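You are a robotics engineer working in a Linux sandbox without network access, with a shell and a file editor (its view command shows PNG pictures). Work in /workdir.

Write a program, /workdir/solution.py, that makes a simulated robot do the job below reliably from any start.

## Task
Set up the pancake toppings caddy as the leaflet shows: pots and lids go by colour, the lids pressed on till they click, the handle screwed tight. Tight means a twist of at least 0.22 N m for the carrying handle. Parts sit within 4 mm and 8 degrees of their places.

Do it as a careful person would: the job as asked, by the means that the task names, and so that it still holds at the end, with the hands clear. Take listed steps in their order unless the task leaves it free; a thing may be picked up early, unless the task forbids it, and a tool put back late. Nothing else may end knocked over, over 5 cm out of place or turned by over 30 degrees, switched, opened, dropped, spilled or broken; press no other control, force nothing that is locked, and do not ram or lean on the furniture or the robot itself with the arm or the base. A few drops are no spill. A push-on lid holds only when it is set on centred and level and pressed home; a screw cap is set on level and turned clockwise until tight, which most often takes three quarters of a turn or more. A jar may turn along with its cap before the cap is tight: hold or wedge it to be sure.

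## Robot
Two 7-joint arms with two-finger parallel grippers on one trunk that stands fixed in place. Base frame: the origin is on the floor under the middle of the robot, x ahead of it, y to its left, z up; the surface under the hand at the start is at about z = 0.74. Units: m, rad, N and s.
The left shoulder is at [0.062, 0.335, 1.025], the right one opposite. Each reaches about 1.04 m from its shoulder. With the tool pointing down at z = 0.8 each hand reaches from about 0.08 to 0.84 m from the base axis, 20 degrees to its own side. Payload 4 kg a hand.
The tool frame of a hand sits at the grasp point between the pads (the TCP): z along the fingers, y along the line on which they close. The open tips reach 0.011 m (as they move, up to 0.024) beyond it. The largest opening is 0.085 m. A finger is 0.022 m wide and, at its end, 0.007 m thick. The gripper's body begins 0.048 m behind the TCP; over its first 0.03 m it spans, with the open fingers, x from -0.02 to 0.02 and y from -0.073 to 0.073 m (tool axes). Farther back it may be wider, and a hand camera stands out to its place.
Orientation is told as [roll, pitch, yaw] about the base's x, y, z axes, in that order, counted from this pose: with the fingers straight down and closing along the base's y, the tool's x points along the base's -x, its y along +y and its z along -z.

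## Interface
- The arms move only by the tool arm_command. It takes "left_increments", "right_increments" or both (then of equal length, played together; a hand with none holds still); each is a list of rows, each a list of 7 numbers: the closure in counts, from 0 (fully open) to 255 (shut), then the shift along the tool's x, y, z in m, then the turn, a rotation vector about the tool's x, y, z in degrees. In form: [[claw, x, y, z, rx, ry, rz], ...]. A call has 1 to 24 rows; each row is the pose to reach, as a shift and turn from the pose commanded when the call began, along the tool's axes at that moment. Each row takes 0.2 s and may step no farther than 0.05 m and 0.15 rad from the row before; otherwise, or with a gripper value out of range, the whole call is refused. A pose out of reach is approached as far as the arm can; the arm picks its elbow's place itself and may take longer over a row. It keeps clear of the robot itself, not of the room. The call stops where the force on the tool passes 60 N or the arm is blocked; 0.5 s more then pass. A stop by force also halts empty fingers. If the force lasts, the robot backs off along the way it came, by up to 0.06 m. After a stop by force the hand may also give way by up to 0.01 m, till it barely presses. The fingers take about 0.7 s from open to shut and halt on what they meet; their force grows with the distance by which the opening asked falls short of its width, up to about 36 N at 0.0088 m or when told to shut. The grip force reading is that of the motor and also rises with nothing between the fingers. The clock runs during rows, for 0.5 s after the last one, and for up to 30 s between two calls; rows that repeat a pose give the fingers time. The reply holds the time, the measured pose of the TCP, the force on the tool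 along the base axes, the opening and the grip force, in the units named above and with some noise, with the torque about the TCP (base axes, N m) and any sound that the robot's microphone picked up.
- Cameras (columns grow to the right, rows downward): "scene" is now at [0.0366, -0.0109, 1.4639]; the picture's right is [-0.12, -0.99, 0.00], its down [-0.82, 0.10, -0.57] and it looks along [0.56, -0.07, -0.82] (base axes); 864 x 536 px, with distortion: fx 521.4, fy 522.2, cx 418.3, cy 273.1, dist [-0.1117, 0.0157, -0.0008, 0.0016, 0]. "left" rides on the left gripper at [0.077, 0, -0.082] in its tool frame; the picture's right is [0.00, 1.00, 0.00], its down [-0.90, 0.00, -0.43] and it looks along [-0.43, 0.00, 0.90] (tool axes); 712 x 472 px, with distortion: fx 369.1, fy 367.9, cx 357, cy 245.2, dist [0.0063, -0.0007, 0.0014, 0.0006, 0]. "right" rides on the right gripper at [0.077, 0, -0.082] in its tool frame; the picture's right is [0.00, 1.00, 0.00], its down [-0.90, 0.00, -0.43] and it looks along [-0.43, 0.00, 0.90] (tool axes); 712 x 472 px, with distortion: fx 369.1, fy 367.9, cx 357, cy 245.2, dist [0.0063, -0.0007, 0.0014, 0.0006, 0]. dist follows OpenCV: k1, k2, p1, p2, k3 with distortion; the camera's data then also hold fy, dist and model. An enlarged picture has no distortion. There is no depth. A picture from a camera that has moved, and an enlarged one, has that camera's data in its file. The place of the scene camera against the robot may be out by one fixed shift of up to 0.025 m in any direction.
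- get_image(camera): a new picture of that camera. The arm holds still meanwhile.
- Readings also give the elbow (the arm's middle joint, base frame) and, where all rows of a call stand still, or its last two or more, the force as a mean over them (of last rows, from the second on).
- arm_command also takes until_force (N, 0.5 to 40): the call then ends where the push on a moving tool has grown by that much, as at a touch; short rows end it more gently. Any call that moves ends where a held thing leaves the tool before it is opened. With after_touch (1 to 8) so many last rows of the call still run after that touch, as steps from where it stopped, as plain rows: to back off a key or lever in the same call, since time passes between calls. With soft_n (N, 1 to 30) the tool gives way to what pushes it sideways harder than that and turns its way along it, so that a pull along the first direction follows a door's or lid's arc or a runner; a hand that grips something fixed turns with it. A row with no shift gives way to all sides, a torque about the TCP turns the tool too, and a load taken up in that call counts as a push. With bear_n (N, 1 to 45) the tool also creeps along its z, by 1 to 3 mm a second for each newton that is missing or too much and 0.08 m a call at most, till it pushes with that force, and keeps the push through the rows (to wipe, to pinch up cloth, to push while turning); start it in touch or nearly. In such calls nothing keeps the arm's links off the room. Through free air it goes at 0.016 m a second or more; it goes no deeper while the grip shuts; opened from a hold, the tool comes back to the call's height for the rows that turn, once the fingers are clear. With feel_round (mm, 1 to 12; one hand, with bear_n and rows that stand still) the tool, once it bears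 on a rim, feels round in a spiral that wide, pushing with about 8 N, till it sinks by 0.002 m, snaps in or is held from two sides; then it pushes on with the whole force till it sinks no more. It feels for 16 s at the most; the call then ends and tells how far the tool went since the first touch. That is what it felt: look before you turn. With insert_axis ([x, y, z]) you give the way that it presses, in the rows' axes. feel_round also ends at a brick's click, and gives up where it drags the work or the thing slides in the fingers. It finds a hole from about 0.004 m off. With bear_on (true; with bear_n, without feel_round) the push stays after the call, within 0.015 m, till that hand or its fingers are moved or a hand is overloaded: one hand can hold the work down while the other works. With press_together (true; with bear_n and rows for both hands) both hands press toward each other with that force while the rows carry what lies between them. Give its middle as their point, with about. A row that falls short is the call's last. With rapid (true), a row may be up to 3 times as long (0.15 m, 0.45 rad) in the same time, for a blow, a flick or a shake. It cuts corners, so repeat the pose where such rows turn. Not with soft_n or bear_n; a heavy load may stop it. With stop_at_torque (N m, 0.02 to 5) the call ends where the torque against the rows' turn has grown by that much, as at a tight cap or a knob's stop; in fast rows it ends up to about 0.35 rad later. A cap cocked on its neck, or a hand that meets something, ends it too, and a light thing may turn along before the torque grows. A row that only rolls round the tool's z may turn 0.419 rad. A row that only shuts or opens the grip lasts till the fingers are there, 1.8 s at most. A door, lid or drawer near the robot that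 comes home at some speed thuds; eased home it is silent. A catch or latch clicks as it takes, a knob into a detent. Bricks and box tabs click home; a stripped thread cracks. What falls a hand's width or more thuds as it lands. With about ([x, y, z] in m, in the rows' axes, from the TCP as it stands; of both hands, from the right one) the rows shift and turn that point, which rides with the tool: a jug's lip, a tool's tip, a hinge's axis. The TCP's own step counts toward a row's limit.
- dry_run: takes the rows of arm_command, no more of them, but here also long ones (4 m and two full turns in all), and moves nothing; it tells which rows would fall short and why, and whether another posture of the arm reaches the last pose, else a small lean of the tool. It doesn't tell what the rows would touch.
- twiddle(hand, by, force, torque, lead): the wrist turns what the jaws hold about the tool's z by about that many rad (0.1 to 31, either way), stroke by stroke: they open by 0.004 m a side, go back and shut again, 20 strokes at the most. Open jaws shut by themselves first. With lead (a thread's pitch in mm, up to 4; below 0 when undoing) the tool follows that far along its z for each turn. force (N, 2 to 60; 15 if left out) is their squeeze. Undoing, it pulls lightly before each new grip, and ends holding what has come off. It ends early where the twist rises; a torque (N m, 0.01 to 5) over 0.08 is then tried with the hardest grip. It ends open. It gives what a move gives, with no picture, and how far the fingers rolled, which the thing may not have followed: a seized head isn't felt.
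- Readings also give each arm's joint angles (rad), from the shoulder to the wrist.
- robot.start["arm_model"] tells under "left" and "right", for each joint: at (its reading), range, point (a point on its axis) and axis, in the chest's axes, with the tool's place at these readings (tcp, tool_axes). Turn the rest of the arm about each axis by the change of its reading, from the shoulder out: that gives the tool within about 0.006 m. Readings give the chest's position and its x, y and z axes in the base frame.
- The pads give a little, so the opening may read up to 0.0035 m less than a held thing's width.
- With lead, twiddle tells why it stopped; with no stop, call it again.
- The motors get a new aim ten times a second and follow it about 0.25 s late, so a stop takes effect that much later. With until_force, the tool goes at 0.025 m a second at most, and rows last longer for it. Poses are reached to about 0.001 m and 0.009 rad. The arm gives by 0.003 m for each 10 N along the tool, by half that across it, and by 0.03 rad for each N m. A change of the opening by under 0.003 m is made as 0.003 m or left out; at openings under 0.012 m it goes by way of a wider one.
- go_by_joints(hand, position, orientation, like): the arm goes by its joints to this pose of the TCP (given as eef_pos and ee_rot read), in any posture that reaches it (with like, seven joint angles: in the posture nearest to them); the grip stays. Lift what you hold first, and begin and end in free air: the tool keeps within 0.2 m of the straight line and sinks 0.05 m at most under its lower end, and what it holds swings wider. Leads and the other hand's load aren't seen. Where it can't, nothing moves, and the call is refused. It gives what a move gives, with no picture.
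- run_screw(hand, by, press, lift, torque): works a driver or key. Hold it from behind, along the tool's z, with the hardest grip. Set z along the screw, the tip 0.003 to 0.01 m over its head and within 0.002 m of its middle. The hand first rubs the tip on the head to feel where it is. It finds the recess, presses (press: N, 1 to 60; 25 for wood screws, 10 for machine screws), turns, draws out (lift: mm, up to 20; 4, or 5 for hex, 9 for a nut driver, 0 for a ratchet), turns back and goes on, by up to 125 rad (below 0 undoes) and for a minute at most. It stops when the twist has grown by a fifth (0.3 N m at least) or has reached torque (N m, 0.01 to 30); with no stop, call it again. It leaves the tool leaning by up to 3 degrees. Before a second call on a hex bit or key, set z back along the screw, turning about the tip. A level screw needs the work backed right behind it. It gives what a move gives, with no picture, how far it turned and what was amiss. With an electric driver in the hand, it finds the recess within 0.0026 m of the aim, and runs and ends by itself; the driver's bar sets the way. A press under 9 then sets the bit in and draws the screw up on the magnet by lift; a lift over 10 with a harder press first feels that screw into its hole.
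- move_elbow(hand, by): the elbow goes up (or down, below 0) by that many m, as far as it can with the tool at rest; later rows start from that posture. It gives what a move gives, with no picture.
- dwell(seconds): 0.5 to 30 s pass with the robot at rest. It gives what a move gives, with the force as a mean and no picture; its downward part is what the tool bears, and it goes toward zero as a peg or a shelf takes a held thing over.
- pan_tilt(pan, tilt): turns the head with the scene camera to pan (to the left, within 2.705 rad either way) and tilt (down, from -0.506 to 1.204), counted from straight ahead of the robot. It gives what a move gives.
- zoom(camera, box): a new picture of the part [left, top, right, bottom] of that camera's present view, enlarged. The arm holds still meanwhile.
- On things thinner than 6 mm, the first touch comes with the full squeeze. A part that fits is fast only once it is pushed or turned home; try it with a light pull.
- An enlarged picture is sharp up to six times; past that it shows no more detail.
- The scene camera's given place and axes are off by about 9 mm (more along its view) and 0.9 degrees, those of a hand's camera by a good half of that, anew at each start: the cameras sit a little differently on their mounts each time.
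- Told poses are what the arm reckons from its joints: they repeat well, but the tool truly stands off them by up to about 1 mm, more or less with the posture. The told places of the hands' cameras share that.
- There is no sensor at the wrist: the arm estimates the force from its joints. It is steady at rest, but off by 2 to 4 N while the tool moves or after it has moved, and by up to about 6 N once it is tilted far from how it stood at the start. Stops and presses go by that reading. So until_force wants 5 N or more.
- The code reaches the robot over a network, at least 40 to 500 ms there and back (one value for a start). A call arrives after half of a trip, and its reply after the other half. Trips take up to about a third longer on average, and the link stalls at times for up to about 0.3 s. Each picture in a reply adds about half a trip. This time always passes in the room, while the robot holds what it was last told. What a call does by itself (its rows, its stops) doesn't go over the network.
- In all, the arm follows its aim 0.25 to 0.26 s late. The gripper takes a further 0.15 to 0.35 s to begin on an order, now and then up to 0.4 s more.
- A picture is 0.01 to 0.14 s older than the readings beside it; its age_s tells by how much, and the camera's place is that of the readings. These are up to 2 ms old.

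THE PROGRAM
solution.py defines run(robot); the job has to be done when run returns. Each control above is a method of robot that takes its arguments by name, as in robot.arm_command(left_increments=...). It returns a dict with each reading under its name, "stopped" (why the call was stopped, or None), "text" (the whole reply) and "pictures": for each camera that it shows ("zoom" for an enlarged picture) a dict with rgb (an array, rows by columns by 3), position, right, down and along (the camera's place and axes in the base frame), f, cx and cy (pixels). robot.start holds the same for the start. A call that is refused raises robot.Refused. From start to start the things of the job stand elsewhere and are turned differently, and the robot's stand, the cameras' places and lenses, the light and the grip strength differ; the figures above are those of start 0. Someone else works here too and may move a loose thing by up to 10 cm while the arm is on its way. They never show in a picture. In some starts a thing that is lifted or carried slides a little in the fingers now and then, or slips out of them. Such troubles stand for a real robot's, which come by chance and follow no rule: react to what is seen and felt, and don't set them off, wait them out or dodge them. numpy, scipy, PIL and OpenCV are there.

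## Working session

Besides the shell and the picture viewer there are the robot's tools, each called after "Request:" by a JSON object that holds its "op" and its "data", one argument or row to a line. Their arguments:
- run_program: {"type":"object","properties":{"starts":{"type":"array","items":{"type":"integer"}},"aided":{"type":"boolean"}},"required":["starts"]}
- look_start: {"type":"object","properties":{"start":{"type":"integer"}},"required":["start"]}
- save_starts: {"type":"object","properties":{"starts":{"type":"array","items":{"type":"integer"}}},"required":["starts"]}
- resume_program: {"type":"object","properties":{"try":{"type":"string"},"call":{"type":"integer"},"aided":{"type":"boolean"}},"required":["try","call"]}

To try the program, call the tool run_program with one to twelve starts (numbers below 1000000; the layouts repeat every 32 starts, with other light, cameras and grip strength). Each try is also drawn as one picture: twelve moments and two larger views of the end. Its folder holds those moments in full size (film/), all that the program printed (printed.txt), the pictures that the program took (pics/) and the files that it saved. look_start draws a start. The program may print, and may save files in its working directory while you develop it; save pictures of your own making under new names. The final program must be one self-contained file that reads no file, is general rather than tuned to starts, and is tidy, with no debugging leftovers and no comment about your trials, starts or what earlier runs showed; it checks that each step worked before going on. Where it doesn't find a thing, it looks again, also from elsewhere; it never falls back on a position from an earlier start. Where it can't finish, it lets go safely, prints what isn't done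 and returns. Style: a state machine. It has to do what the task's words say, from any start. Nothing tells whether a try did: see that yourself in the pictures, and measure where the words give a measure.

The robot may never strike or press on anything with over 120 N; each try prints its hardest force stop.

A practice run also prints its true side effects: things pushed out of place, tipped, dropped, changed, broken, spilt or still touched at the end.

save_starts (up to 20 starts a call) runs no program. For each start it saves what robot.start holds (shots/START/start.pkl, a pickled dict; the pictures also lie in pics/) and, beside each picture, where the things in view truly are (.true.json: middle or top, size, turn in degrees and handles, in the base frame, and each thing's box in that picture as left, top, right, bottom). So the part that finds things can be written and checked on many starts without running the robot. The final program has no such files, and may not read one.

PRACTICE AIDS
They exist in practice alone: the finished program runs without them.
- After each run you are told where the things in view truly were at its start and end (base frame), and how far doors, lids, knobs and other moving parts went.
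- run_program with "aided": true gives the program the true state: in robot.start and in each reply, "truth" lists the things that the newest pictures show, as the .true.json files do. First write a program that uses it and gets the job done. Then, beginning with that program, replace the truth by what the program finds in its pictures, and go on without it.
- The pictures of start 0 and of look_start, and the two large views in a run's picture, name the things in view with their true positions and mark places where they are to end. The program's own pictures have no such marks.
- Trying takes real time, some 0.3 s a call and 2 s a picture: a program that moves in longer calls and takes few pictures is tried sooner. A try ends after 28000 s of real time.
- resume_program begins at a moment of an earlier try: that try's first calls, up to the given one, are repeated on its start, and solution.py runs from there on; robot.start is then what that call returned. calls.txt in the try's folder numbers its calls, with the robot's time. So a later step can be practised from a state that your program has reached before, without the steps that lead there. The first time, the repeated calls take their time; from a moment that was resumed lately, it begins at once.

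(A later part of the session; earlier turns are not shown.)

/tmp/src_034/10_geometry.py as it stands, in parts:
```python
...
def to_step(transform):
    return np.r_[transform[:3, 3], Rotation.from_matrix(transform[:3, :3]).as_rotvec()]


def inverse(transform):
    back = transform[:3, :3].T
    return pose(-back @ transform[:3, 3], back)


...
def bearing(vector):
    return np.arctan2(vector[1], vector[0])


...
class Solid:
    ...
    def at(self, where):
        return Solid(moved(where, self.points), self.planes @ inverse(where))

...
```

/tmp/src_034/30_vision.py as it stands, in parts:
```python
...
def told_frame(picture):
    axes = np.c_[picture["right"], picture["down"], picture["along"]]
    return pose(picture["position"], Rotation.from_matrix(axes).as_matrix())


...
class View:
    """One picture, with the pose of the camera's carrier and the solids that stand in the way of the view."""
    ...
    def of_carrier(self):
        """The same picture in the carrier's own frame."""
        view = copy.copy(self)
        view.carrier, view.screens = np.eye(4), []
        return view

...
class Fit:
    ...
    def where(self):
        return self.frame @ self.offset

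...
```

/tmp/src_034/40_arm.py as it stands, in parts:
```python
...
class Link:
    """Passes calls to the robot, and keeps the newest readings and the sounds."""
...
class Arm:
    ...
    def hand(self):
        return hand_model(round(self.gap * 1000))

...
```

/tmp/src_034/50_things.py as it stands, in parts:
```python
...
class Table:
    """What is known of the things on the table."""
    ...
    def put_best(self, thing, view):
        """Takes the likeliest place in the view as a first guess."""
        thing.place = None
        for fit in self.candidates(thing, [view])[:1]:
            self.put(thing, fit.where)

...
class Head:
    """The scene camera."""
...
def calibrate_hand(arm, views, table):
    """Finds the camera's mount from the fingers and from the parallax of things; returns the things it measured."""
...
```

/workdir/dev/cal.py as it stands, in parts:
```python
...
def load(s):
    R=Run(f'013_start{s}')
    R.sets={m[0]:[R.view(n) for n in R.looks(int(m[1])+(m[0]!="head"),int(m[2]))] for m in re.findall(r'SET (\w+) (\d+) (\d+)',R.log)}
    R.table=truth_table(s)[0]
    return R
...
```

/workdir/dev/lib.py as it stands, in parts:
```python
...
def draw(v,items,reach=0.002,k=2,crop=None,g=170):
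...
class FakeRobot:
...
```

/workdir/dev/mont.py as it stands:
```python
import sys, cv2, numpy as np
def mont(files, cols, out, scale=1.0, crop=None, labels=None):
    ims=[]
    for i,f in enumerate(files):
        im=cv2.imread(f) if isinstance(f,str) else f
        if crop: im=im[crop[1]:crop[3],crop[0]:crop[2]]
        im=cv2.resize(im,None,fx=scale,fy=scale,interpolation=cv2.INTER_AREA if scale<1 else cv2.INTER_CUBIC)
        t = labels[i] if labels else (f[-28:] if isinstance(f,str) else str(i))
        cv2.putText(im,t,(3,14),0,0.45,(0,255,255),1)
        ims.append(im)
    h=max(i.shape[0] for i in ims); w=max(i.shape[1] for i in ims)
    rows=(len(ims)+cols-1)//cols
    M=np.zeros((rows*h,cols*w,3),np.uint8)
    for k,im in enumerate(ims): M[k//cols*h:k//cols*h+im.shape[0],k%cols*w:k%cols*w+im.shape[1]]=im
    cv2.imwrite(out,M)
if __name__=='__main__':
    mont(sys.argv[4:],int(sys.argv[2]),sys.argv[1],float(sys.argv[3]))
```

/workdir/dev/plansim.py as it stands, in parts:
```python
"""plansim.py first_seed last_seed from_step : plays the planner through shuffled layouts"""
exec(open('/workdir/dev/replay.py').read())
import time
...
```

Request:
{"op": "run_program", "data": {
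  "starts": [22,23,24,25,26,27,28,29,30,31]
}}

```text
start 22: the program ran to its end; ended at 1132 s after 598 calls; force stops 0; side effects: none; picture: runs/034_start22/film.png
truly, at the start (base frame, m): marble cooler middle [0.59, -0.019, 0.783], turned -95.0 degrees; ice pack middle [0.751, 0.09, 0.748], turned 2.0 degrees; ice pack middle [0.73, -0.065, 0.748], turned -1.0 degrees; sour cream pot middle [0.776, -0.29, 0.766], turned -95.0 degrees; apple sauce pot middle [0.604, -0.199, 0.766], turned -111.0 degrees; chives pot middle [0.722, -0.198, 0.766], turned 46.0 degrees; cranberry pot middle [0.567, -0.308, 0.766], turned -64.0 degrees; caddy deck middle [0.468, 0.283, 0.754], turned -104.0 degrees; topping spoon middle [0.725, 0.41, 0.809], turned -90.0 degrees; topping spoon middle [0.725, 0.36, 0.809], turned -90.0 degrees; topping spoon middle [0.725, 0.31, 0.809], turned -90.0 degrees; topping spoon middle [0.725, 0.26, 0.809], turned -90.0 degrees; blue pot lid middle [0.775, -0.406, 0.752], turned -110.0 degrees; yellow pot lid middle [0.346, -0.196, 0.752], turned 151.0 degrees; green pot lid middle [0.67, -0.325, 0.752], turned -162.0 degrees; red pot lid middle [0.361, -0.057, 0.752], turned 73.0 degrees
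truly, at the end (base frame, m): marble cooler middle [0.59, -0.019, 0.783], turned -95.0 degrees; sour cream pot middle [0.633, 0.026, 0.797], turned -63.0 degrees; apple sauce pot middle [0.625, -0.072, 0.797], turned -170.0 degrees; chives pot middle [0.556, 0.034, 0.797], turned 115.0 degrees; cranberry pot middle [0.545, -0.065, 0.797], turned -24.0 degrees; caddy deck middle [0.59, -0.019, 0.799], turned -96.0 degrees; topping spoon middle [0.542, -0.11, 0.815], turned -95.0 degrees; topping spoon middle [0.619, -0.118, 0.815], turned -96.0 degrees; topping spoon middle [0.56, 0.079, 0.815], turned -95.0 degrees; topping spoon middle [0.638, 0.071, 0.815], turned -96.0 degrees; blue pot lid middle [0.633, 0.026, 0.828], turned -66.0 degrees; yellow pot lid middle [0.625, -0.072, 0.828], turned 127.0 degrees; green pot lid middle [0.556, 0.034, 0.828], turned -96.0 degrees; red pot lid middle [0.545, -0.065, 0.828], turned 55.0 degrees; carrying handle middle [0.59, -0.019, 0.846], turned 133.0 degrees; end cap middle [0.505, 0.495, 0.748], turned -90.0 degrees
The caddy is set up.

start 23: the program ran to its end; ended at 666 s after 211 calls; force stops 0; side effects: none; picture: runs/034_start23/film.png
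truly, at the start (base frame, m): marble cooler middle [0.548, -0.055, 0.783], turned -91.0 degrees; ice pack middle [0.689, 0.017, 0.748], turned -2.0 degrees; ice pack middle [0.722, -0.131, 0.748], turned -1.0 degrees; sour cream pot middle [0.694, -0.325, 0.766], turned -96.0 degrees; apple sauce pot middle [0.565, -0.268, 0.766], turned -94.0 degrees; chives pot middle [0.681, -0.246, 0.766], turned -86.0 degrees; cranberry pot middle [0.597, -0.37, 0.766], turned -121.0 degrees; caddy deck middle [0.482, 0.169, 0.754], turned 0.0 degrees; topping spoon middle [0.713, 0.389, 0.809], turned -92.0 degrees; topping spoon middle [0.712, 0.339, 0.809], turned -92.0 degrees; topping spoon middle [0.711, 0.289, 0.809], turned -92.0 degrees; topping spoon middle [0.709, 0.239, 0.809], turned -92.0 degrees; blue pot lid middle [0.833, -0.344, 0.752], turned 79.0 degrees; yellow pot lid middle [0.441, -0.374, 0.752], turned 141.0 degrees; green pot lid middle [0.672, -0.465, 0.752], turned -10.0 degrees; red pot lid middle [0.361, -0.157, 0.752], turned -176.0 degrees
truly, at the end (base frame, m): marble cooler middle [0.548, -0.055, 0.783], turned -91.0 degrees; ice pack middle [0.689, 0.017, 0.748], turned -2.0 degrees; ice pack middle [0.722, -0.131, 0.748], turned -1.0 degrees; sour cream pot middle [0.694, -0.325, 0.766], turned -96.0 degrees; apple sauce pot middle [0.565, -0.268, 0.766], turned -94.0 degrees; chives pot middle [0.681, -0.246, 0.766], turned -86.0 degrees; cranberry pot middle [0.597, -0.37, 0.766], turned -121.0 degrees; caddy deck middle [0.482, 0.169, 0.754], turned 0.0 degrees; topping spoon middle [0.713, 0.389, 0.809], turned -92.0 degrees; topping spoon middle [0.712, 0.339, 0.809], turned -92.0 degrees; topping spoon middle [0.711, 0.289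, 0.809], turned -92.0 degrees; topping spoon middle [0.709, 0.239, 0.809], turned -92.0 degrees; blue pot lid middle [0.833, -0.344, 0.752], turned 79.0 degrees; yellow pot lid middle [0.441, -0.374, 0.752], turned 141.0 degrees; green pot lid middle [0.672, -0.465, 0.752], turned -10.0 degrees; red pot lid middle [0.361, -0.157, 0.752], turned -176.0 degrees
calibrate: the left camera's pictures do not agree
calibrate: the left camera's pictures do not agree
calibrate: the left camera's pictures do not agree
calibrate: the left camera's pictures do not agree
calibrate: the left camera's pictures do not agree
calibrate: the left camera's pictures do not agree
calibrate: the left camera's pictures do not agree
calibrate: the left camera's pictures do not agree
calibrate: the left camera's pictures do not agree
calibrate: the left camera's pictures do not agree
calibrate: the left camera's pictures do not agree
calibrate: the left camera's pictures do not agree
calibrate: the left camera's pictures do not agree
calibrate: the left camera's pictures do not agree
Not done: ice pack, ice pack, deck, handle, red pot, green pot, yellow pot, blue pot, red lid, green lid, yellow lid, blue lid, spoon, spoon, spoon, spoon

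start 24: the program ran to its end; ended at 1030 s after 600 calls; force stops 0; side effects: none; picture: runs/034_start24/film.png
truly, at the start (base frame, m): marble cooler middle [0.564, -0.026, 0.783], turned -93.0 degrees; ice pack middle [0.81, 0.291, 0.748], turned 166.0 degrees; ice pack middle [0.748, -0.063, 0.748], turned 7.0 degrees; sour cream pot middle [0.696, -0.299, 0.766], turned -47.0 degrees; apple sauce pot middle [0.604, -0.208, 0.766], turned -91.0 degrees; chives pot middle [0.705, -0.195, 0.766], turned -77.0 degrees; cranberry pot middle [0.6, -0.315, 0.766], turned -60.0 degrees; caddy deck middle [0.477, 0.24, 0.754], turned -94.0 degrees; topping spoon middle [0.705, 0.439, 0.809], turned -98.0 degrees; topping spoon middle [0.698, 0.389, 0.809], turned -98.0 degrees; topping spoon middle [0.691, 0.34, 0.809], turned -98.0 degrees; topping spoon middle [0.684, 0.29, 0.809], turned -98.0 degrees; blue pot lid middle [0.77, -0.403, 0.752], turned -99.0 degrees; yellow pot lid middle [0.457, -0.38, 0.752], turned 85.0 degrees; green pot lid middle [0.579, -0.463, 0.752], turned -27.0 degrees; red pot lid middle [0.424, -0.258, 0.752], turned 38.0 degrees
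truly, at the end (base frame, m): marble cooler middle [0.563, -0.026, 0.783], turned -93.0 degrees; ice pack middle [0.561, -0.077, 0.762], turned -93.0 degrees; sour cream pot middle [0.605, 0.022, 0.797], turned -12.0 degrees; apple sauce pot middle [0.6, -0.077, 0.797], turned -165.0 degrees; chives pot middle [0.528, 0.025, 0.797], turned 17.0 degrees; cranberry pot middle [0.522, -0.074, 0.797], turned -27.0 degrees; caddy deck middle [0.563, -0.026, 0.799], turned -93.0 degrees; topping spoon middle [0.597, -0.123, 0.815], turned -93.0 degrees; topping spoon middle [0.519, -0.119, 0.815], turned -93.0 degrees; topping spoon middle [0.529, 0.071, 0.815], turned -94.0 degrees; topping spoon middle [0.607, 0.067, 0.815], turned -93.0 degrees; blue pot lid middle [0.605, 0.022, 0.828], turned -66.0 degrees; yellow pot lid middle [0.6, -0.077, 0.828], turned 89.0 degrees; green pot lid middle [0.528, 0.025, 0.828], turned 72.0 degrees; red pot lid middle [0.522, -0.074, 0.828], turned 50.0 degrees; carrying handle middle [0.563, -0.026, 0.846], turned 90.0 degrees
red pot: it is no longer between the fingers
The caddy is set up.

start 25: the program ran to its end; ended at 1061 s after 586 calls; force stops 0; side effects: none; picture: runs/034_start25/film.png
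truly, at the start (base frame, m): marble cooler middle [0.491, 0.017, 0.783], turned -161.0 degrees; ice pack middle [0.701, 0.03, 0.748], turned 0.0 degrees; ice pack middle [0.779, -0.032, 0.748], turned 5.0 degrees; sour cream pot middle [0.787, -0.234, 0.766], turned -166.0 degrees; apple sauce pot middle [0.673, -0.169, 0.766], turned -93.0 degrees; chives pot middle [0.791, -0.141, 0.766], turned -90.0 degrees; cranberry pot middle [0.684, -0.269, 0.766], turned -104.0 degrees; caddy deck middle [0.472, 0.294, 0.754], turned 20.0 degrees; topping spoon middle [0.691, 0.453, 0.809], turned -86.0 degrees; topping spoon middle [0.695, 0.403, 0.809], turned -86.0 degrees; topping spoon middle [0.698, 0.353, 0.809], turned -86.0 degrees; topping spoon middle [0.702, 0.304, 0.809], turned -86.0 degrees; blue pot lid middle [0.765, -0.357, 0.752], turned 98.0 degrees; yellow pot lid middle [0.546, -0.274, 0.752], turned -155.0 degrees; green pot lid middle [0.613, -0.428, 0.752], turned -154.0 degrees; red pot lid middle [0.593, -0.176, 0.752], turned -90.0 degrees
truly, at the end (base frame, m): marble cooler middle [0.491, 0.017, 0.783], turned -161.0 degrees; ice pack middle [0.445, 0.001, 0.762], turned 19.0 degrees; sour cream pot middle [0.431, 0.037, 0.797], turned -146.0 degrees; apple sauce pot middle [0.526, 0.07, 0.797], turned -64.0 degrees; chives pot middle [0.456, -0.036, 0.797], turned -34.0 degrees; cranberry pot middle [0.551, -0.004, 0.797], turned -118.0 degrees; caddy deck middle [0.491, 0.017, 0.799], turned 19.0 degrees; topping spoon middle [0.568, 0.084, 0.815], turned 19.0 degrees; topping spoon middle [0.593, 0.01, 0.815], turned 18.0 degrees; topping spoon middle [0.388, 0.024, 0.815], turned 19.0 degrees; topping spoon middle [0.413, -0.05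, 0.815], turned 20.0 degrees; blue pot lid middle [0.431, 0.037, 0.828], turned 139.0 degrees; yellow pot lid middle [0.526, 0.07, 0.828], turned -125.0 degrees; green pot lid middle [0.456, -0.036, 0.828], turned -118.0 degrees; red pot lid middle [0.551, -0.004, 0.828], turned -75.0 degrees; carrying handle middle [0.491, 0.017, 0.846], turned 166.0 degrees
The caddy is set up.

start 26: the program ran to its end; ended at 1035 s after 580 calls; force stops 0; side effects: none; picture: runs/034_start26/film.png
truly, at the start (base frame, m): marble cooler middle [0.567, 0.02, 0.783], turned 98.0 degrees; ice pack middle [0.735, 0.13, 0.748], turned 0.0 degrees; ice pack middle [0.731, -0.025, 0.748], turned 3.0 degrees; sour cream pot middle [0.884, -0.28, 0.766], turned 89.0 degrees; apple sauce pot middle [0.64, -0.19, 0.766], turned 156.0 degrees; chives pot middle [0.729, -0.145, 0.766], turned -166.0 degrees; cranberry pot middle [0.736, -0.29, 0.766], turned -119.0 degrees; caddy deck middle [0.491, 0.379, 0.754], turned -16.0 degrees; topping spoon middle [0.721, 0.446, 0.809], turned -99.0 degrees; topping spoon middle [0.713, 0.397, 0.809], turned -99.0 degrees; topping spoon middle [0.705, 0.348, 0.809], turned -99.0 degrees; topping spoon middle [0.698, 0.298, 0.809], turned -99.0 degrees; blue pot lid middle [0.77, -0.418, 0.752], turned 115.0 degrees; yellow pot lid middle [0.558, -0.289, 0.752], turned -144.0 degrees; green pot lid middle [0.677, -0.388, 0.752], turned -100.0 degrees; red pot lid middle [0.548, -0.182, 0.752], turned -77.0 degrees
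truly, at the end (base frame, m): marble cooler middle [0.567, 0.02, 0.783], turned 98.0 degrees; ice pack middle [0.575, -0.029, 0.762], turned 98.0 degrees; sour cream pot middle [0.599, 0.075, 0.797], turned 37.0 degrees; apple sauce pot middle [0.612, -0.022, 0.797], turned 104.0 degrees; chives pot middle [0.521, 0.066, 0.797], turned -83.0 degrees; cranberry pot middle [0.535, -0.034, 0.797], turned -70.0 degrees; caddy deck middle [0.567, 0.021, 0.799], turned -82.0 degrees; topping spoon middle [0.618, -0.069, 0.815], turned -82.0 degrees; topping spoon middle [0.541, -0.078, 0.815], turned -83.0 degrees; topping spoon middle [0.516, 0.11, 0.815], turned -82.0 degrees; topping spoon middle [0.593, 0.12, 0.815], turned -83.0 degrees; blue pot lid middle [0.599, 0.075, 0.828], turned 157.0 degrees; yellow pot lid middle [0.612, -0.022, 0.828], turned -147.0 degrees; green pot lid middle [0.521, 0.066, 0.828], turned -97.0 degrees; red pot lid middle [0.535, -0.034, 0.828], turned -64.0 degrees; carrying handle middle [0.567, 0.02, 0.846], turned 47.0 degrees
spoon: it does not stand in its hole
The caddy is set up.

start 27: the program ran to its end; ended at 1142 s after 590 calls; force stops 0; side effects: none; picture: runs/034_start27/film.png
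truly, at the start (base frame, m): marble cooler middle [0.488, 0.087, 0.783], turned 22.0 degrees; ice pack middle [0.706, 0.084, 0.748], turned -15.0 degrees; ice pack middle [0.711, -0.08, 0.748], turned 0.0 degrees; sour cream pot middle [0.735, -0.3, 0.766], turned -102.0 degrees; apple sauce pot middle [0.627, -0.214, 0.766], turned -88.0 degrees; chives pot middle [0.708, -0.196, 0.766], turned -96.0 degrees; cranberry pot middle [0.642, -0.319, 0.766], turned -76.0 degrees; caddy deck middle [0.519, 0.337, 0.754], turned 11.0 degrees; topping spoon middle [0.725, 0.405, 0.809], turned -89.0 degrees; topping spoon middle [0.726, 0.355, 0.809], turned -89.0 degrees; topping spoon middle [0.727, 0.305, 0.809], turned -89.0 degrees; topping spoon middle [0.728, 0.255, 0.809], turned -89.0 degrees; blue pot lid middle [0.717, -0.417, 0.752], turned -52.0 degrees; yellow pot lid middle [0.436, -0.282, 0.752], turned 26.0 degrees; green pot lid middle [0.609, -0.434, 0.752], turned 26.0 degrees; red pot lid middle [0.491, -0.104, 0.752], turned -93.0 degrees
truly, at the end (base frame, m): marble cooler middle [0.488, 0.087, 0.783], turned 22.0 degrees; ice pack middle [0.442, 0.068, 0.762], turned 22.0 degrees; sour cream pot middle [0.428, 0.104, 0.797], turned -125.0 degrees; apple sauce pot middle [0.52, 0.142, 0.797], turned -51.0 degrees; chives pot middle [0.457, 0.032, 0.797], turned -79.0 degrees; cranberry pot middle [0.55, 0.069, 0.797], turned -83.0 degrees; caddy deck middle [0.489, 0.087, 0.799], turned 22.0 degrees; topping spoon middle [0.562, 0.158, 0.815], turned 22.0 degrees; topping spoon middle [0.591, 0.086, 0.815], turned 22.0 degrees; topping spoon middle [0.386, 0.088, 0.815], turned 22.0 degrees; topping spoon middle [0.415, 0.016, 0.815],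 turned 21.0 degrees; blue pot lid middle [0.428, 0.104, 0.828], turned -3.0 degrees; yellow pot lid middle [0.52, 0.142, 0.828], turned 65.0 degrees; green pot lid middle [0.457, 0.032, 0.828], turned 78.0 degrees; red pot lid middle [0.55, 0.069, 0.828], turned -86.0 degrees; carrying handle middle [0.488, 0.087, 0.846], turned -51.0 degrees
blue pot: the fingers touched something on the way down
The caddy is set up.

start 28: the program ran to its end; ended at 1297 s after 580 calls; force stops 0; side effects: none; picture: runs/034_start28/film.png
truly, at the start (base frame, m): marble cooler middle [0.571, -0.002, 0.783], turned -84.0 degrees; ice pack middle [0.719, 0.121, 0.748], turned 0.0 degrees; ice pack middle [0.729, -0.03, 0.748], turned 6.0 degrees; sour cream pot middle [0.737, -0.284, 0.766], turned -66.0 degrees; apple sauce pot middle [0.649, -0.171, 0.766], turned -89.0 degrees; chives pot middle [0.751, -0.202, 0.766], turned -162.0 degrees; cranberry pot middle [0.562, -0.207, 0.766], turned -110.0 degrees; caddy deck middle [0.456, 0.265, 0.754], turned 91.0 degrees; topping spoon middle [0.672, 0.436, 0.809], turned -79.0 degrees; topping spoon middle [0.682, 0.387, 0.809], turned -79.0 degrees; topping spoon middle [0.691, 0.338, 0.809], turned -79.0 degrees; topping spoon middle [0.701, 0.289, 0.809], turned -79.0 degrees; blue pot lid middle [0.788, -0.398, 0.752], turned -115.0 degrees; yellow pot lid middle [0.497, -0.333, 0.752], turned -97.0 degrees; green pot lid middle [0.672, -0.401, 0.752], turned 69.0 degrees; red pot lid middle [0.394, -0.075, 0.752], turned 73.0 degrees
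truly, at the end (base frame, m): marble cooler middle [0.571, -0.002, 0.783], turned -84.0 degrees; ice pack middle [0.566, 0.048, 0.762], turned 96.0 degrees; sour cream pot middle [0.537, -0.054, 0.797], turned -33.0 degrees; apple sauce pot middle [0.526, 0.045, 0.797], turned -148.0 degrees; chives pot middle [0.613, -0.046, 0.797], turned 148.0 degrees; cranberry pot middle [0.603, 0.053, 0.797], turned -77.0 degrees; caddy deck middle [0.57, -0.001, 0.799], turned 96.0 degrees; topping spoon middle [0.599, 0.097, 0.815], turned 96.0 degrees; topping spoon middle [0.521, 0.089, 0.815], turned 96.0 degrees; topping spoon middle [0.541, -0.1, 0.815], turned 96.0 degrees; topping spoon middle [0.619, -0.091, 0.815], turned 95.0 degrees; blue pot lid middle [0.537, -0.054, 0.828], turned -73.0 degrees; yellow pot lid middle [0.526, 0.045, 0.828], turned -86.0 degrees; green pot lid middle [0.613, -0.046, 0.828], turned 74.0 degrees; red pot lid middle [0.603, 0.053, 0.828], turned 133.0 degrees; carrying handle middle [0.571, -0.002, 0.846], turned -169.0 degrees
The caddy is set up.

start 29: the program ran to its end; ended at 1197 s after 640 calls; force stops 0; side effects: none; picture: runs/034_start29/film.png
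truly, at the start (base frame, m): marble cooler middle [0.555, 0.062, 0.783], turned -87.0 degrees; ice pack middle [0.728, 0.19, 0.748], turned -1.0 degrees; ice pack middle [0.732, 0.042, 0.748], turned 4.0 degrees; sour cream pot middle [0.725, -0.213, 0.766], turned -61.0 degrees; apple sauce pot middle [0.598, -0.111, 0.766], turned -83.0 degrees; chives pot middle [0.716, -0.097, 0.766], turned 7.0 degrees; cranberry pot middle [0.624, -0.221, 0.766], turned -65.0 degrees; caddy deck middle [0.504, 0.38, 0.754], turned 94.0 degrees; topping spoon middle [0.647, 0.522, 0.809], turned -67.0 degrees; topping spoon middle [0.667, 0.476, 0.809], turned -67.0 degrees; topping spoon middle [0.687, 0.431, 0.809], turned -67.0 degrees; blue pot lid middle [0.757, -0.345, 0.752], turned 136.0 degrees; yellow pot lid middle [0.457, -0.302, 0.752], turned -137.0 degrees; green pot lid middle [0.588, -0.365, 0.752], turned -120.0 degrees; red pot lid middle [0.396, -0.027, 0.752], turned -20.0 degrees; carrying handle middle [0.612, 0.3, 0.756], turned 7.0 degrees
truly, at the end (base frame, m): marble cooler middle [0.555, 0.062, 0.783], turned -87.0 degrees; ice pack middle [0.557, 0.012, 0.762], turned 93.0 degrees; sour cream pot middle [0.518, 0.009, 0.797], turned -32.0 degrees; apple sauce pot middle [0.513, 0.108, 0.797], turned -8.0 degrees; chives pot middle [0.596, 0.014, 0.797], turned 85.0 degrees; cranberry pot middle [0.591, 0.114, 0.797], turned -23.0 degrees; caddy deck middle [0.555, 0.062, 0.799], turned 93.0 degrees; topping spoon middle [0.588, 0.159, 0.815], turned 92.0 degrees; topping spoon middle [0.51, 0.154, 0.815], turned 93.0 degrees; topping spoon middle [0.6, -0.03, 0.815], turned 93.0 degrees; topping spoon middle [0.521, -0.035, 0.815], turned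 93.0 degrees; blue pot lid middle [0.518, 0.009, 0.828], turned 163.0 degrees; yellow pot lid middle [0.513, 0.108, 0.828], turned -67.0 degrees; green pot lid middle [0.596, 0.014, 0.828], turned -113.0 degrees; red pot lid middle [0.591, 0.114, 0.828], turned 32.0 degrees; carrying handle middle [0.555, 0.062, 0.846], turned -32.0 degrees
yellow pot: it is no longer between the fingers
spoon: it faces the wrong way
The caddy is set up.

start 30: the program ran to its end; ended at 943 s after 534 calls; force stops 0; side effects: none; picture: runs/034_start30/film.png
truly, at the start (base frame, m): marble cooler middle [0.469, -0.116, 0.783], turned 1.0 degrees; ice pack middle [0.729, 0.025, 0.748], turned 0.0 degrees; ice pack middle [0.643, -0.045, 0.748], turned 8.0 degrees; sour cream pot middle [0.71, -0.324, 0.766], turned 70.0 degrees; apple sauce pot middle [0.626, -0.273, 0.766], turned -87.0 degrees; chives pot middle [0.698, -0.182, 0.766], turned 24.0 degrees; cranberry pot middle [0.6, -0.383, 0.766], turned -84.0 degrees; caddy deck middle [0.497, 0.255, 0.754], turned 134.0 degrees; topping spoon middle [0.71, 0.356, 0.809], turned -94.0 degrees; topping spoon middle [0.707, 0.306, 0.809], turned -94.0 degrees; topping spoon middle [0.703, 0.256, 0.809], turned -94.0 degrees; topping spoon middle [0.699, 0.206, 0.809], turned -94.0 degrees; blue pot lid middle [0.584, -0.495, 0.752], turned -88.0 degrees; yellow pot lid middle [0.392, -0.328, 0.752], turned 172.0 degrees; green pot lid middle [0.76, -0.492, 0.752], turned 98.0 degrees; red pot lid middle [0.52, -0.274, 0.752], turned 168.0 degrees
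truly, at the end (base frame, m): marble cooler middle [0.469, -0.116, 0.783], turned 1.0 degrees; sour cream pot middle [0.52, -0.154, 0.797], turned 47.0 degrees; apple sauce pot middle [0.42, -0.154, 0.797], turned -54.0 degrees; chives pot middle [0.519, -0.076, 0.797], turned 42.0 degrees; cranberry pot middle [0.419, -0.076, 0.797], turned -72.0 degrees; caddy deck middle [0.469, -0.115, 0.799], turned -180.0 degrees; topping spoon middle [0.564, -0.153, 0.815], turned -180.0 degrees; topping spoon middle [0.374, -0.154, 0.815], turned -180.0 degrees; topping spoon middle [0.374, -0.076, 0.815], turned -180.0 degrees; topping spoon middle [0.564, -0.076, 0.815], turned -180.0 degrees; blue pot lid middle [0.52, -0.154, 0.828], turned -49.0 degrees; yellow pot lid middle [0.42, -0.154, 0.828], turned -160.0 degrees; green pot lid middle [0.519, -0.076, 0.828], turned 143.0 degrees; red pot lid middle [0.419, -0.076, 0.828], turned -172.0 degrees; carrying handle middle [0.469, -0.116, 0.846], turned -131.0 degrees; sieve disc middle [0.53, 0.545, 0.75], turned -90.0 degrees
The caddy is set up.

start 31: the program ran to its end; ended at 1255 s after 690 calls; force stops 0; side effects: none; picture: runs/034_start31/film.png
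truly, at the start (base frame, m): marble cooler middle [0.471, 0.028, 0.783], turned 177.0 degrees; ice pack middle [0.681, 0.162, 0.748], turned 180.0 degrees; ice pack middle [0.694, -0.059, 0.748], turned 13.0 degrees; sour cream pot middle [0.792, -0.248, 0.766], turned 137.0 degrees; apple sauce pot middle [0.603, -0.116, 0.766], turned -100.0 degrees; chives pot middle [0.692, -0.188, 0.766], turned -102.0 degrees; cranberry pot middle [0.605, -0.203, 0.766], turned -90.0 degrees; caddy deck middle [0.529, 0.343, 0.754], turned -102.0 degrees; topping spoon middle [0.715, 0.505, 0.809], turned -90.0 degrees; topping spoon middle [0.716, 0.455, 0.809], turned -90.0 degrees; topping spoon middle [0.716, 0.405, 0.809], turned -90.0 degrees; topping spoon middle [0.716, 0.355, 0.809], turned -90.0 degrees; blue pot lid middle [0.681, -0.435, 0.752], turned -140.0 degrees; yellow pot lid middle [0.56, -0.316, 0.752], turned -87.0 degrees; green pot lid middle [0.698, -0.285, 0.752], turned 174.0 degrees; red pot lid middle [0.402, -0.124, 0.752], turned -101.0 degrees
truly, at the end (base frame, m): marble cooler middle [0.471, 0.028, 0.783], turned 177.0 degrees; sour cream pot middle [0.519, -0.013, 0.797], turned 77.0 degrees; apple sauce pot middle [0.419, -0.008, 0.797], turned -84.0 degrees; chives pot middle [0.522, 0.065, 0.797], turned -83.0 degrees; cranberry pot middle [0.423, 0.07, 0.797], turned -126.0 degrees; caddy deck middle [0.47, 0.028, 0.799], turned 177.0 degrees; topping spoon middle [0.567, 0.062, 0.815], turned 177.0 degrees; topping spoon middle [0.563, -0.015, 0.815], turned 177.0 degrees; topping spoon middle [0.378, 0.071, 0.815], turned 177.0 degrees; topping spoon middle [0.373, -0.006, 0.815], turned 176.0 degrees; blue pot lid middle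 [0.519, -0.013, 0.828], turned -122.0 degrees; yellow pot lid middle [0.419, -0.008, 0.828], turned -44.0 degrees; green pot lid middle [0.522, 0.065, 0.828], turned -155.0 degrees; red pot lid middle [0.423, 0.07, 0.828], turned -81.0 degrees; carrying handle middle [0.471, 0.028, 0.846], turned 29.0 degrees; end cap middle [0.505, 0.545, 0.748], turned -90.0 degrees
ice pack: left arm: stopped in row 4 (left hand): the held thing left the tool; the commanded pose is now the measured one
ice pack: left arm: stopped in row 1 (left hand): the held thing left the tool; the commanded pose is now the measured one
spoon: it faces the wrong way
The caddy is set up.
```

```bash
cd /workdir; ls runs/034_start23 runs/034_start23/pics | head -30; head -24 runs/034_start23/calls.txt | cut -c1-160; cat dev/lib.py | head -80
```

```text
runs/034_start23:
calls.txt
film
film.png
pics
printed.txt
solution.py

runs/034_start23/pics:
000_left.json
000_left.png
000_right.json
000_right.png
000_scene.json
000_scene.png
005_scene.json
005_scene.png
008_left.json
008_left.png
010_left.json
010_left.png
013_left.json
013_left.png
017_left.json
017_left.png
020_left.json
020_left.png
025_scene.json
025_scene.png
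028_left.json
1 3.1 s go_by_joints
2 7.8 s go_by_joints
3 9.0 s pan_tilt
4 9.2 s get_image
5 20.9 s arm_command
6 21.1 s get_image
7 25.8 s arm_command
8 26.0 s get_image
9 30.7 s arm_command
10 30.9 s get_image
11 36.6 s arm_command
12 37.9 s arm_command
13 38.0 s get_image
14 42.8 s arm_command
15 42.9 s get_image
16 54.2 s go_by_joints
17 55.1 s go_by_joints
18 56.3 s pan_tilt
19 56.5 s get_image
20 68.4 s arm_command
21 68.6 s get_image
22 73.3 s arm_command
23 73.5 s get_image
24 78.2 s arm_command
import pickle,glob,json,sys,os
sys.path.insert(0,'/workdir/dev')
from mont import mont
for _f in sorted(glob.glob('/workdir/src/*.py')): exec(compile(open(_f).read(),_f,'exec'))
from scipy.optimize import least_squares
np.set_printoptions(precision=4,suppress=True,linewidth=200)
def yaw_of(w): return bearing(w[:2,0])
def pic(r): return list(r['pictures'].values())[0]
def bgr(v,g=170): return np.clip(v.rgb*g,0,255).astype(np.uint8)[...,::-1].copy()
def draw(v,items,reach=0.002,k=2,crop=None,g=170):
    im=cv2.resize(bgr(v,g),None,fx=k,fy=k,interpolation=cv2.INTER_CUBIC); allp=[]
    for outlines,where in items:
        t=trace(v,outlines,where,reach); pp=v.project(moved(where,t.points)); allp+=list(pp)
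        for a,b,f in zip(pp,t.pixels,t.found):
            if f: cv2.circle(im,tuple(((b+0.5)*k*16-8).astype(int)),16,(0,255,0),-1,cv2.LINE_AA,4)
            cv2.circle(im,tuple(((a+0.5)*k*16-8).astype(int)),12,(255,0,255) if f else (0,0,255),-1,cv2.LINE_AA,4)
    if crop and allp:
        lo=np.maximum(np.min(allp,0)-crop,0)*k; hi=(np.max(allp,0)+crop)*k; im=im[int(lo[1]):int(hi[1]),int(lo[0]):int(hi[0])]
    return im
def paramfit(make,x0,views,reaches=(0.004,0.002,0.001,0.001)):
    """make(x)->(outlines,where); coordinate fit by distance of found pixels to hulls"""
    x=np.array(x0,float)
    for reach in reaches:
        ol,w=make(x); obs=[]
        for v in views:
            for i,o in enumerate(ol):
                if o.colour is None: continue
                sub=[p if j==i else p._replace(colour=None) for j,p in enumerate(ol)]
                t=trace(v,sub,w,reach); obs.append((v,i,t.pixels[t.found]))
        def res(x):
            ol,w=make(x); out=[]
            for v,i,px in obs:
                if len(px)==0: continue
                c,_=v.hull(moved(w,ol[i].points)); n,_=outward_normals(c)
                out.append((px@n.T-np.sum(c*n,1)).max(1)*apart(v.frame,w)/v.focal[0]*1000)
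            return np.concatenate(out+[(x-np.array(x0))*30])
        s=least_squares(res,x,loss='cauchy',f_scale=reach*300,x_scale=0.001,diff_step=None,jac='3-point' if 0 else (lambda x: np.array([(res(x+e)-res(x-e))/2e-4 for e in np.eye(len(x))*1e-4]).T),max_nfev=8); x=s.x
    print('n',len(s.fun),'mad mm',np.median(np.abs(s.fun)))
    return x
def toolpose(r,h): return pose(r[h+'_eef_pos'],Rotation.from_euler('xyz',r[h+'_ee_rot']).as_matrix()@FINGERS_DOWN)
def rectify(v,where,lo,hi,z,res=0.00025,axes=(0,1,2),grid=0.01,g=170):
    xs=np.arange(lo[0],hi[0],res); ys=np.arange(hi[1],lo[1],-res); X,Y=np.meshgrid(xs,ys)
    P=np.zeros(X.shape+(3,)); P[...,axes[0]]=X; P[...,axes[1]]=Y; P[...,axes[2]]=z
    px=v.project(moved(where,P)).astype(np.float32)
    im=np.clip(cv2.remap(v.rgb,px[...,0],px[...,1],cv2.INTER_CUBIC)*g,0,255).astype(np.uint8)[...,::-1].copy()
    if grid:
        o=im.copy()
        for x in np.arange(np.ceil(lo[0]/grid),hi[0]/grid)*grid:
            u=int(round((x-lo[0])/res)); cv2.line(o,(u,0),(u,len(ys)),(255,255,0),1); cv2.putText(im,f'{x*1000:.0f}',(u+1,len(ys)-3),0,0.35,(0,0,255),1)
        for y in np.arange(np.ceil(lo[1]/grid),hi[1]/grid)*grid:
            u=int(round((hi[1]-y)/res)); cv2.line(o,(0,u),(len(xs),u),(255,255,0),1); cv2.putText(im,f'{y*1000:.0f}',(0,u-1),0,0.35,(0,0,255),1)
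        im=cv2.addWeighted(im,0.7,o,0.3,0)
    return im
NAMES={'red':'cranberry','green':'chives','yellow':'apple sauce','blue':'sour cream'}
def truth_of(lst):
    truth={}
    for t in lst: truth.setdefault(t['name'],[]).append(level(t['centre'][:2]+[t['foot_top_z'][0]],np.radians(t['yaw'])))
    return truth
def survey(s,calibrate=True):
    d=f'/workdir/runs/00{5 if 1<=s<=8 else 6}_start{s}'
    r=pickle.load(open(d+'/scene.pkl','rb')); p=pic(r); cam=Camera(p,told_frame(p)); v=View(p,cam,told_frame(p),[]); T=truth_of(r['truth'])
    zp=json.load(open(d+'/pics/006_zoom.json')); zp['rgb']=cv2.imread(d+'/pics/006_zoom.png')[...,::-1]; z=View(zp,cam,told_frame(zp),[])
    if calibrate:
        th=[(LIDS[c],T[c+' pot lid'][0]) for c in NAMES if c+' pot lid' in T]+[(DECK,T['caddy deck'][0])]+[(ICE_PACK,w) for w in T['ice pack']]
        fits=[]
        for m,w in th:
            g=Fit(m,w,np.array([.03,.03,.001,0,0,.03*(not m.round)])).refine([v],.035)
            if g.support>0.5: f=Fit(m,w,np.zeros(6)); f.traces=g.traces; fits.append(f)
        adjust(fits,0.04,cam)
    return v,z,T
class FakeRobot:
    class Refused(Exception): pass
    def __init__(s,n): s.start=pickle.load(open(f'/workdir/shots/{n}/start.pkl','rb'))
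def truth_table(s):
    """Table filled from truth (handle, leaflet from the pictures)"""
    v,z,T=survey(s); t=Table()
    t.put(t.cooler,T['marble cooler'][0]); t.put(t.deck,T['caddy deck'][0])
    sp=T['topping spoon']; r=sp[0].copy(); r[:3,3]=np.mean([place_of(w) for w in sp],0); r[2,3]=TABLE; t.put(t.rack,r)
    for p,w in zip(t.parts[:2],T['ice pack']): t.put(p,w)
    for p in t.parts:
```

```bash
cd /workdir; cat runs/034_start23/pics/008_left.json; echo; cat dev/mont.py; python3 - <<'EOF'
import cv2,numpy as np
d='/workdir/runs/034_start23/pics/'
ims=[cv2.resize(cv2.imread(d+n),(640,424)) for n in ('005_scene.png','008_left.png','010_left.png','013_left.png','017_left.png','020_left.png')]
cv2.imwrite('/tmp/a.png',np.vstack([np.hstack(ims[:3]),np.hstack(ims[3:])]))
EOF
```

```text
{"position": [0.3895, 0.0572, 1.067], "right": [-0.644, 0.7649, -0.0036], "down": [0.671, 0.5671, 0.4778], "along": [0.3675, 0.3053, -0.8784], "f": 369.1, "cx": 357.0, "cy": 245.2, "fy": 367.9, "dist": [0.0063, -0.0007, 0.0014, 0.0006, 0], "model": "radial", "age_s": 0.035}
import sys, cv2, numpy as np
def mont(files, cols, out, scale=1.0, crop=None, labels=None):
    ims=[]
    for i,f in enumerate(files):
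        im=cv2.imread(f) if isinstance(f,str) else f
        if crop: im=im[crop[1]:crop[3],crop[0]:crop[2]]
        im=cv2.resize(im,None,fx=scale,fy=scale,interpolation=cv2.INTER_AREA if scale<1 else cv2.INTER_CUBIC)
        t = labels[i] if labels else (f[-28:] if isinstance(f,str) else str(i))
        cv2.putText(im,t,(3,14),0,0.45,(0,255,255),1)
        ims.append(im)
    h=max(i.shape[0] for i in ims); w=max(i.shape[1] for i in ims)
    rows=(len(ims)+cols-1)//cols
    M=np.zeros((rows*h,cols*w,3),np.uint8)
    for k,im in enumerate(ims): M[k//cols*h:k//cols*h+im.shape[0],k%cols*w:k%cols*w+im.shape[1]]=im
    cv2.imwrite(out,M)
if __name__=='__main__':
    mont(sys.argv[4:],int(sys.argv[2]),sys.argv[1],float(sys.argv[3]))
```

View /tmp/a.png

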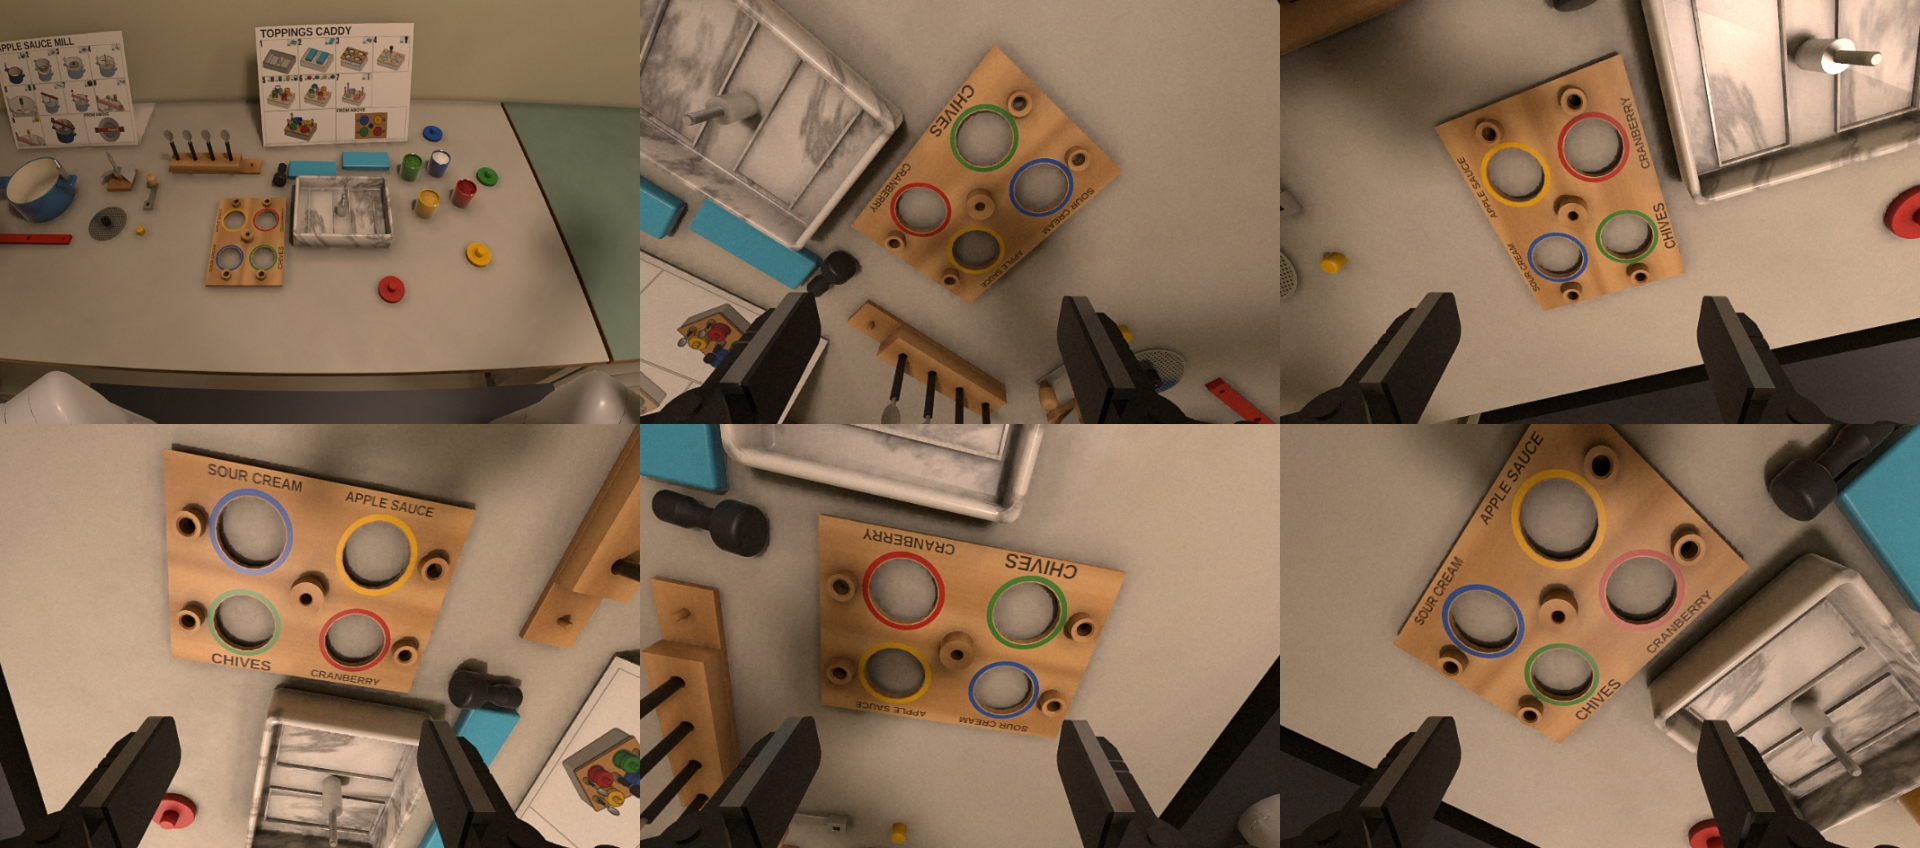

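Request:
{"op": "save_starts", "data": {
  "starts": [23]
}}

```text
shots/23: start.pkl, pics/000_scene.true.json, pics/000_right.true.json, pics/000_left.true.json
```

```bash
cd /workdir; cat > dev/t60.py <<'EOF'
exec(open('/workdir/dev/replay.py').read())
def loadpic(d,n):
    f=glob.glob(f'{d}/pics/{n:03d}_*.png')[0]; p=json.load(open(f[:-3]+'json')); p['rgb']=cv2.imread(f)[...,::-1].copy(); return p
d='/workdir/runs/034_start23'
L=Link(FakeRobot(23)); arms=[Arm(L,n) for n in('left','right')]; head=Head(L,arms); t=Table()
p=loadpic(d,5); wide=View(p,head.camera,told_frame(p),[])
for th in t.search_order:
    t.put_best(th,wide); print(th.name, th.place and (np.round(th.where[:3,3]*1000), round(np.degrees(bearing(th.where[:,0])))))
arm=arms[0]; views=[]
for n in (8,10,13,17,20):
    p=loadpic(d,n); tool=told_frame(p)@inverse(arm.camera.told_mount); views.append(View(p,arm.camera,tool,arm.hand.fingers.at(tool)))
_al=align
def align(camera,s,reach):
    s=list(s); _al(camera,s,reach); print('align',[(round(f.support,2),f.matched,f.in_sight,np.round(f.where[:3,3]*1000)) for f,_ in s], to_step(inverse(camera.told_mount)@camera.mount)*1000)
    globals()['S']=s
try: print([x.name for x in calibrate_hand(arm,views,t)])
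except Trouble as e: print(e)
EOF
python3 dev/t60.py
```

```text
leaflet (array([798., -76., 740.]), 4)
deck (array([492., 145., 740.]), 0)
spoon rack (array([717., 285., 740.]), -91)
cooler (array([556., -77., 740.]), 89)
ice pack (array([ 730., -152.,  740.]), 0)
ice pack (array([695.,  -8., 740.]), -1)
red lid (array([ 372., -178.,  740.]), 7)
green lid (array([ 682., -487.,  740.]), 10)
yellow lid (array([ 452., -397.,  740.]), 15)
blue lid (array([ 837., -364.,  740.]), 11)
handle (array([710.,  75., 750.]), -94)
red pot (array([ 606., -391.,  740.]), 11)
green pot (array([ 688., -268.,  740.]), 11)
yellow pot (array([ 574., -289.,  740.]), 10)
blue pot (array([ 705., -349.,  740.]), 11)
align [(np.float64(0.25), np.int64(335), 605, array([ 0., -0., -0.]))] [  2.5967   6.5312  19.2782   0.6952 -12.5866  29.6855]
align [(np.float64(0.25), np.int64(331), 600, array([0., 0., 0.])), (np.float64(0.08), np.int64(266), 2237, array([487., 180., 740.]))] [ 1.6829  7.7626 18.8569 16.0361 -4.5476 27.0141]
the left camera's pictures do not agree
```

```bash
cd /workdir; cat >> dev/t60.py <<'EOF'
ims=[]
for m in (arm.camera.told_mount, arm.camera.mount.copy()):
    arm.camera.mount=m
    v=views[3].of_carrier()
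    ims.append(draw(v,[(arm.hand.fingers.outlines,np.eye(4))],reach=0.012 if m is arm.camera.told_mount else 0.002,k=2,g=260)[560:])
cv2.imwrite('/tmp/a.png',np.vstack(ims))
EOF
python3 dev/t60.py >/dev/null
```

```text
(no output)
```

View /tmp/a.png

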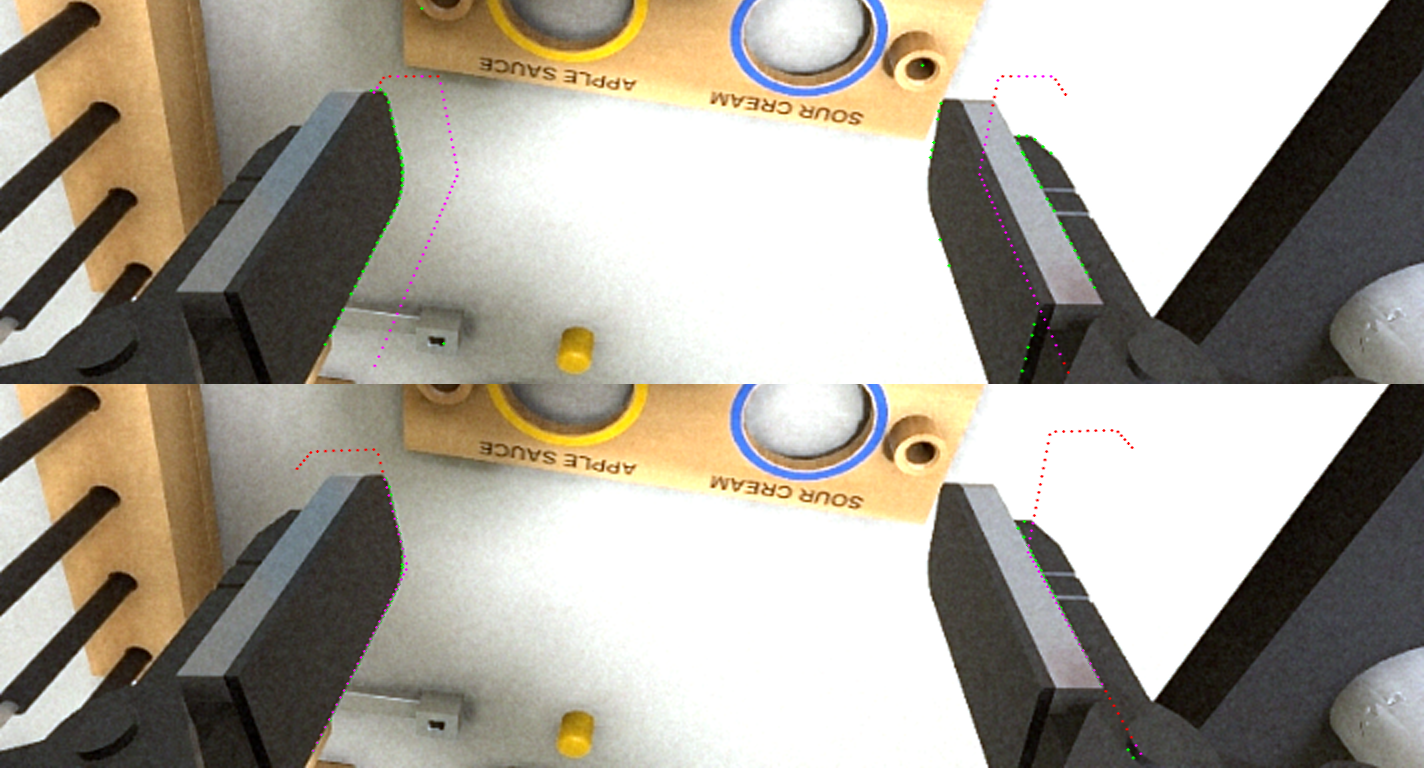

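Request:
{"op": "save_starts", "data": {
  "starts": [1000,1001,1002,1003,1004,1005,1006,1007,1008,1009,1010,1011,1012,1013,1014,1015,1016,1017,1018,1019]
}}

```text
shots/1000: start.pkl, pics/000_scene.true.json, pics/000_right.true.json, pics/000_left.true.json
shots/1001: start.pkl, pics/000_scene.true.json, pics/000_right.true.json, pics/000_left.true.json
shots/1002: start.pkl, pics/000_scene.true.json, pics/000_right.true.json, pics/000_left.true.json
shots/1003: start.pkl, pics/000_scene.true.json, pics/000_right.true.json, pics/000_left.true.json
shots/1004: start.pkl, pics/000_scene.true.json, pics/000_right.true.json, pics/000_left.true.json
shots/1005: start.pkl, pics/000_scene.true.json, pics/000_right.true.json, pics/000_left.true.json
shots/1006: start.pkl, pics/000_scene.true.json, pics/000_right.true.json, pics/000_left.true.json
shots/1007: start.pkl, pics/000_scene.true.json, pics/000_right.true.json, pics/000_left.true.json
shots/1008: start.pkl, pics/000_scene.true.json, pics/000_right.true.json, pics/000_left.true.json
shots/1009: start.pkl, pics/000_scene.true.json, pics/000_right.true.json, pics/000_left.true.json
shots/1010: start.pkl, pics/000_scene.true.json, pics/000_right.true.json, pics/000_left.true.json
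shots/1011: start.pkl, pics/000_scene.true.json, pics/000_right.true.json, pics/000_left.true.json
shots/1012: start.pkl, pics/000_scene.true.json, pics/000_right.true.json, pics/000_left.true.json
shots/1013: start.pkl, pics/000_scene.true.json, pics/000_right.true.json, pics/000_left.true.json
shots/1014: start.pkl, pics/000_scene.true.json, pics/000_right.true.json, pics/000_left.true.json
shots/1015: start.pkl, pics/000_scene.true.json, pics/000_right.true.json, pics/000_left.true.json
shots/1016: start.pkl, pics/000_scene.true.json, pics/000_right.true.json, pics/000_left.true.json
shots/1017: start.pkl, pics/000_scene.true.json, pics/000_right.true.json, pics/000_left.true.json
shots/1018: start.pkl, pics/000_scene.true.json, pics/000_right.true.json, pics/000_left.true.json
shots/1019: start.pkl, pics/000_scene.true.json, pics/000_right.true.json, pics/000_left.true.json
```

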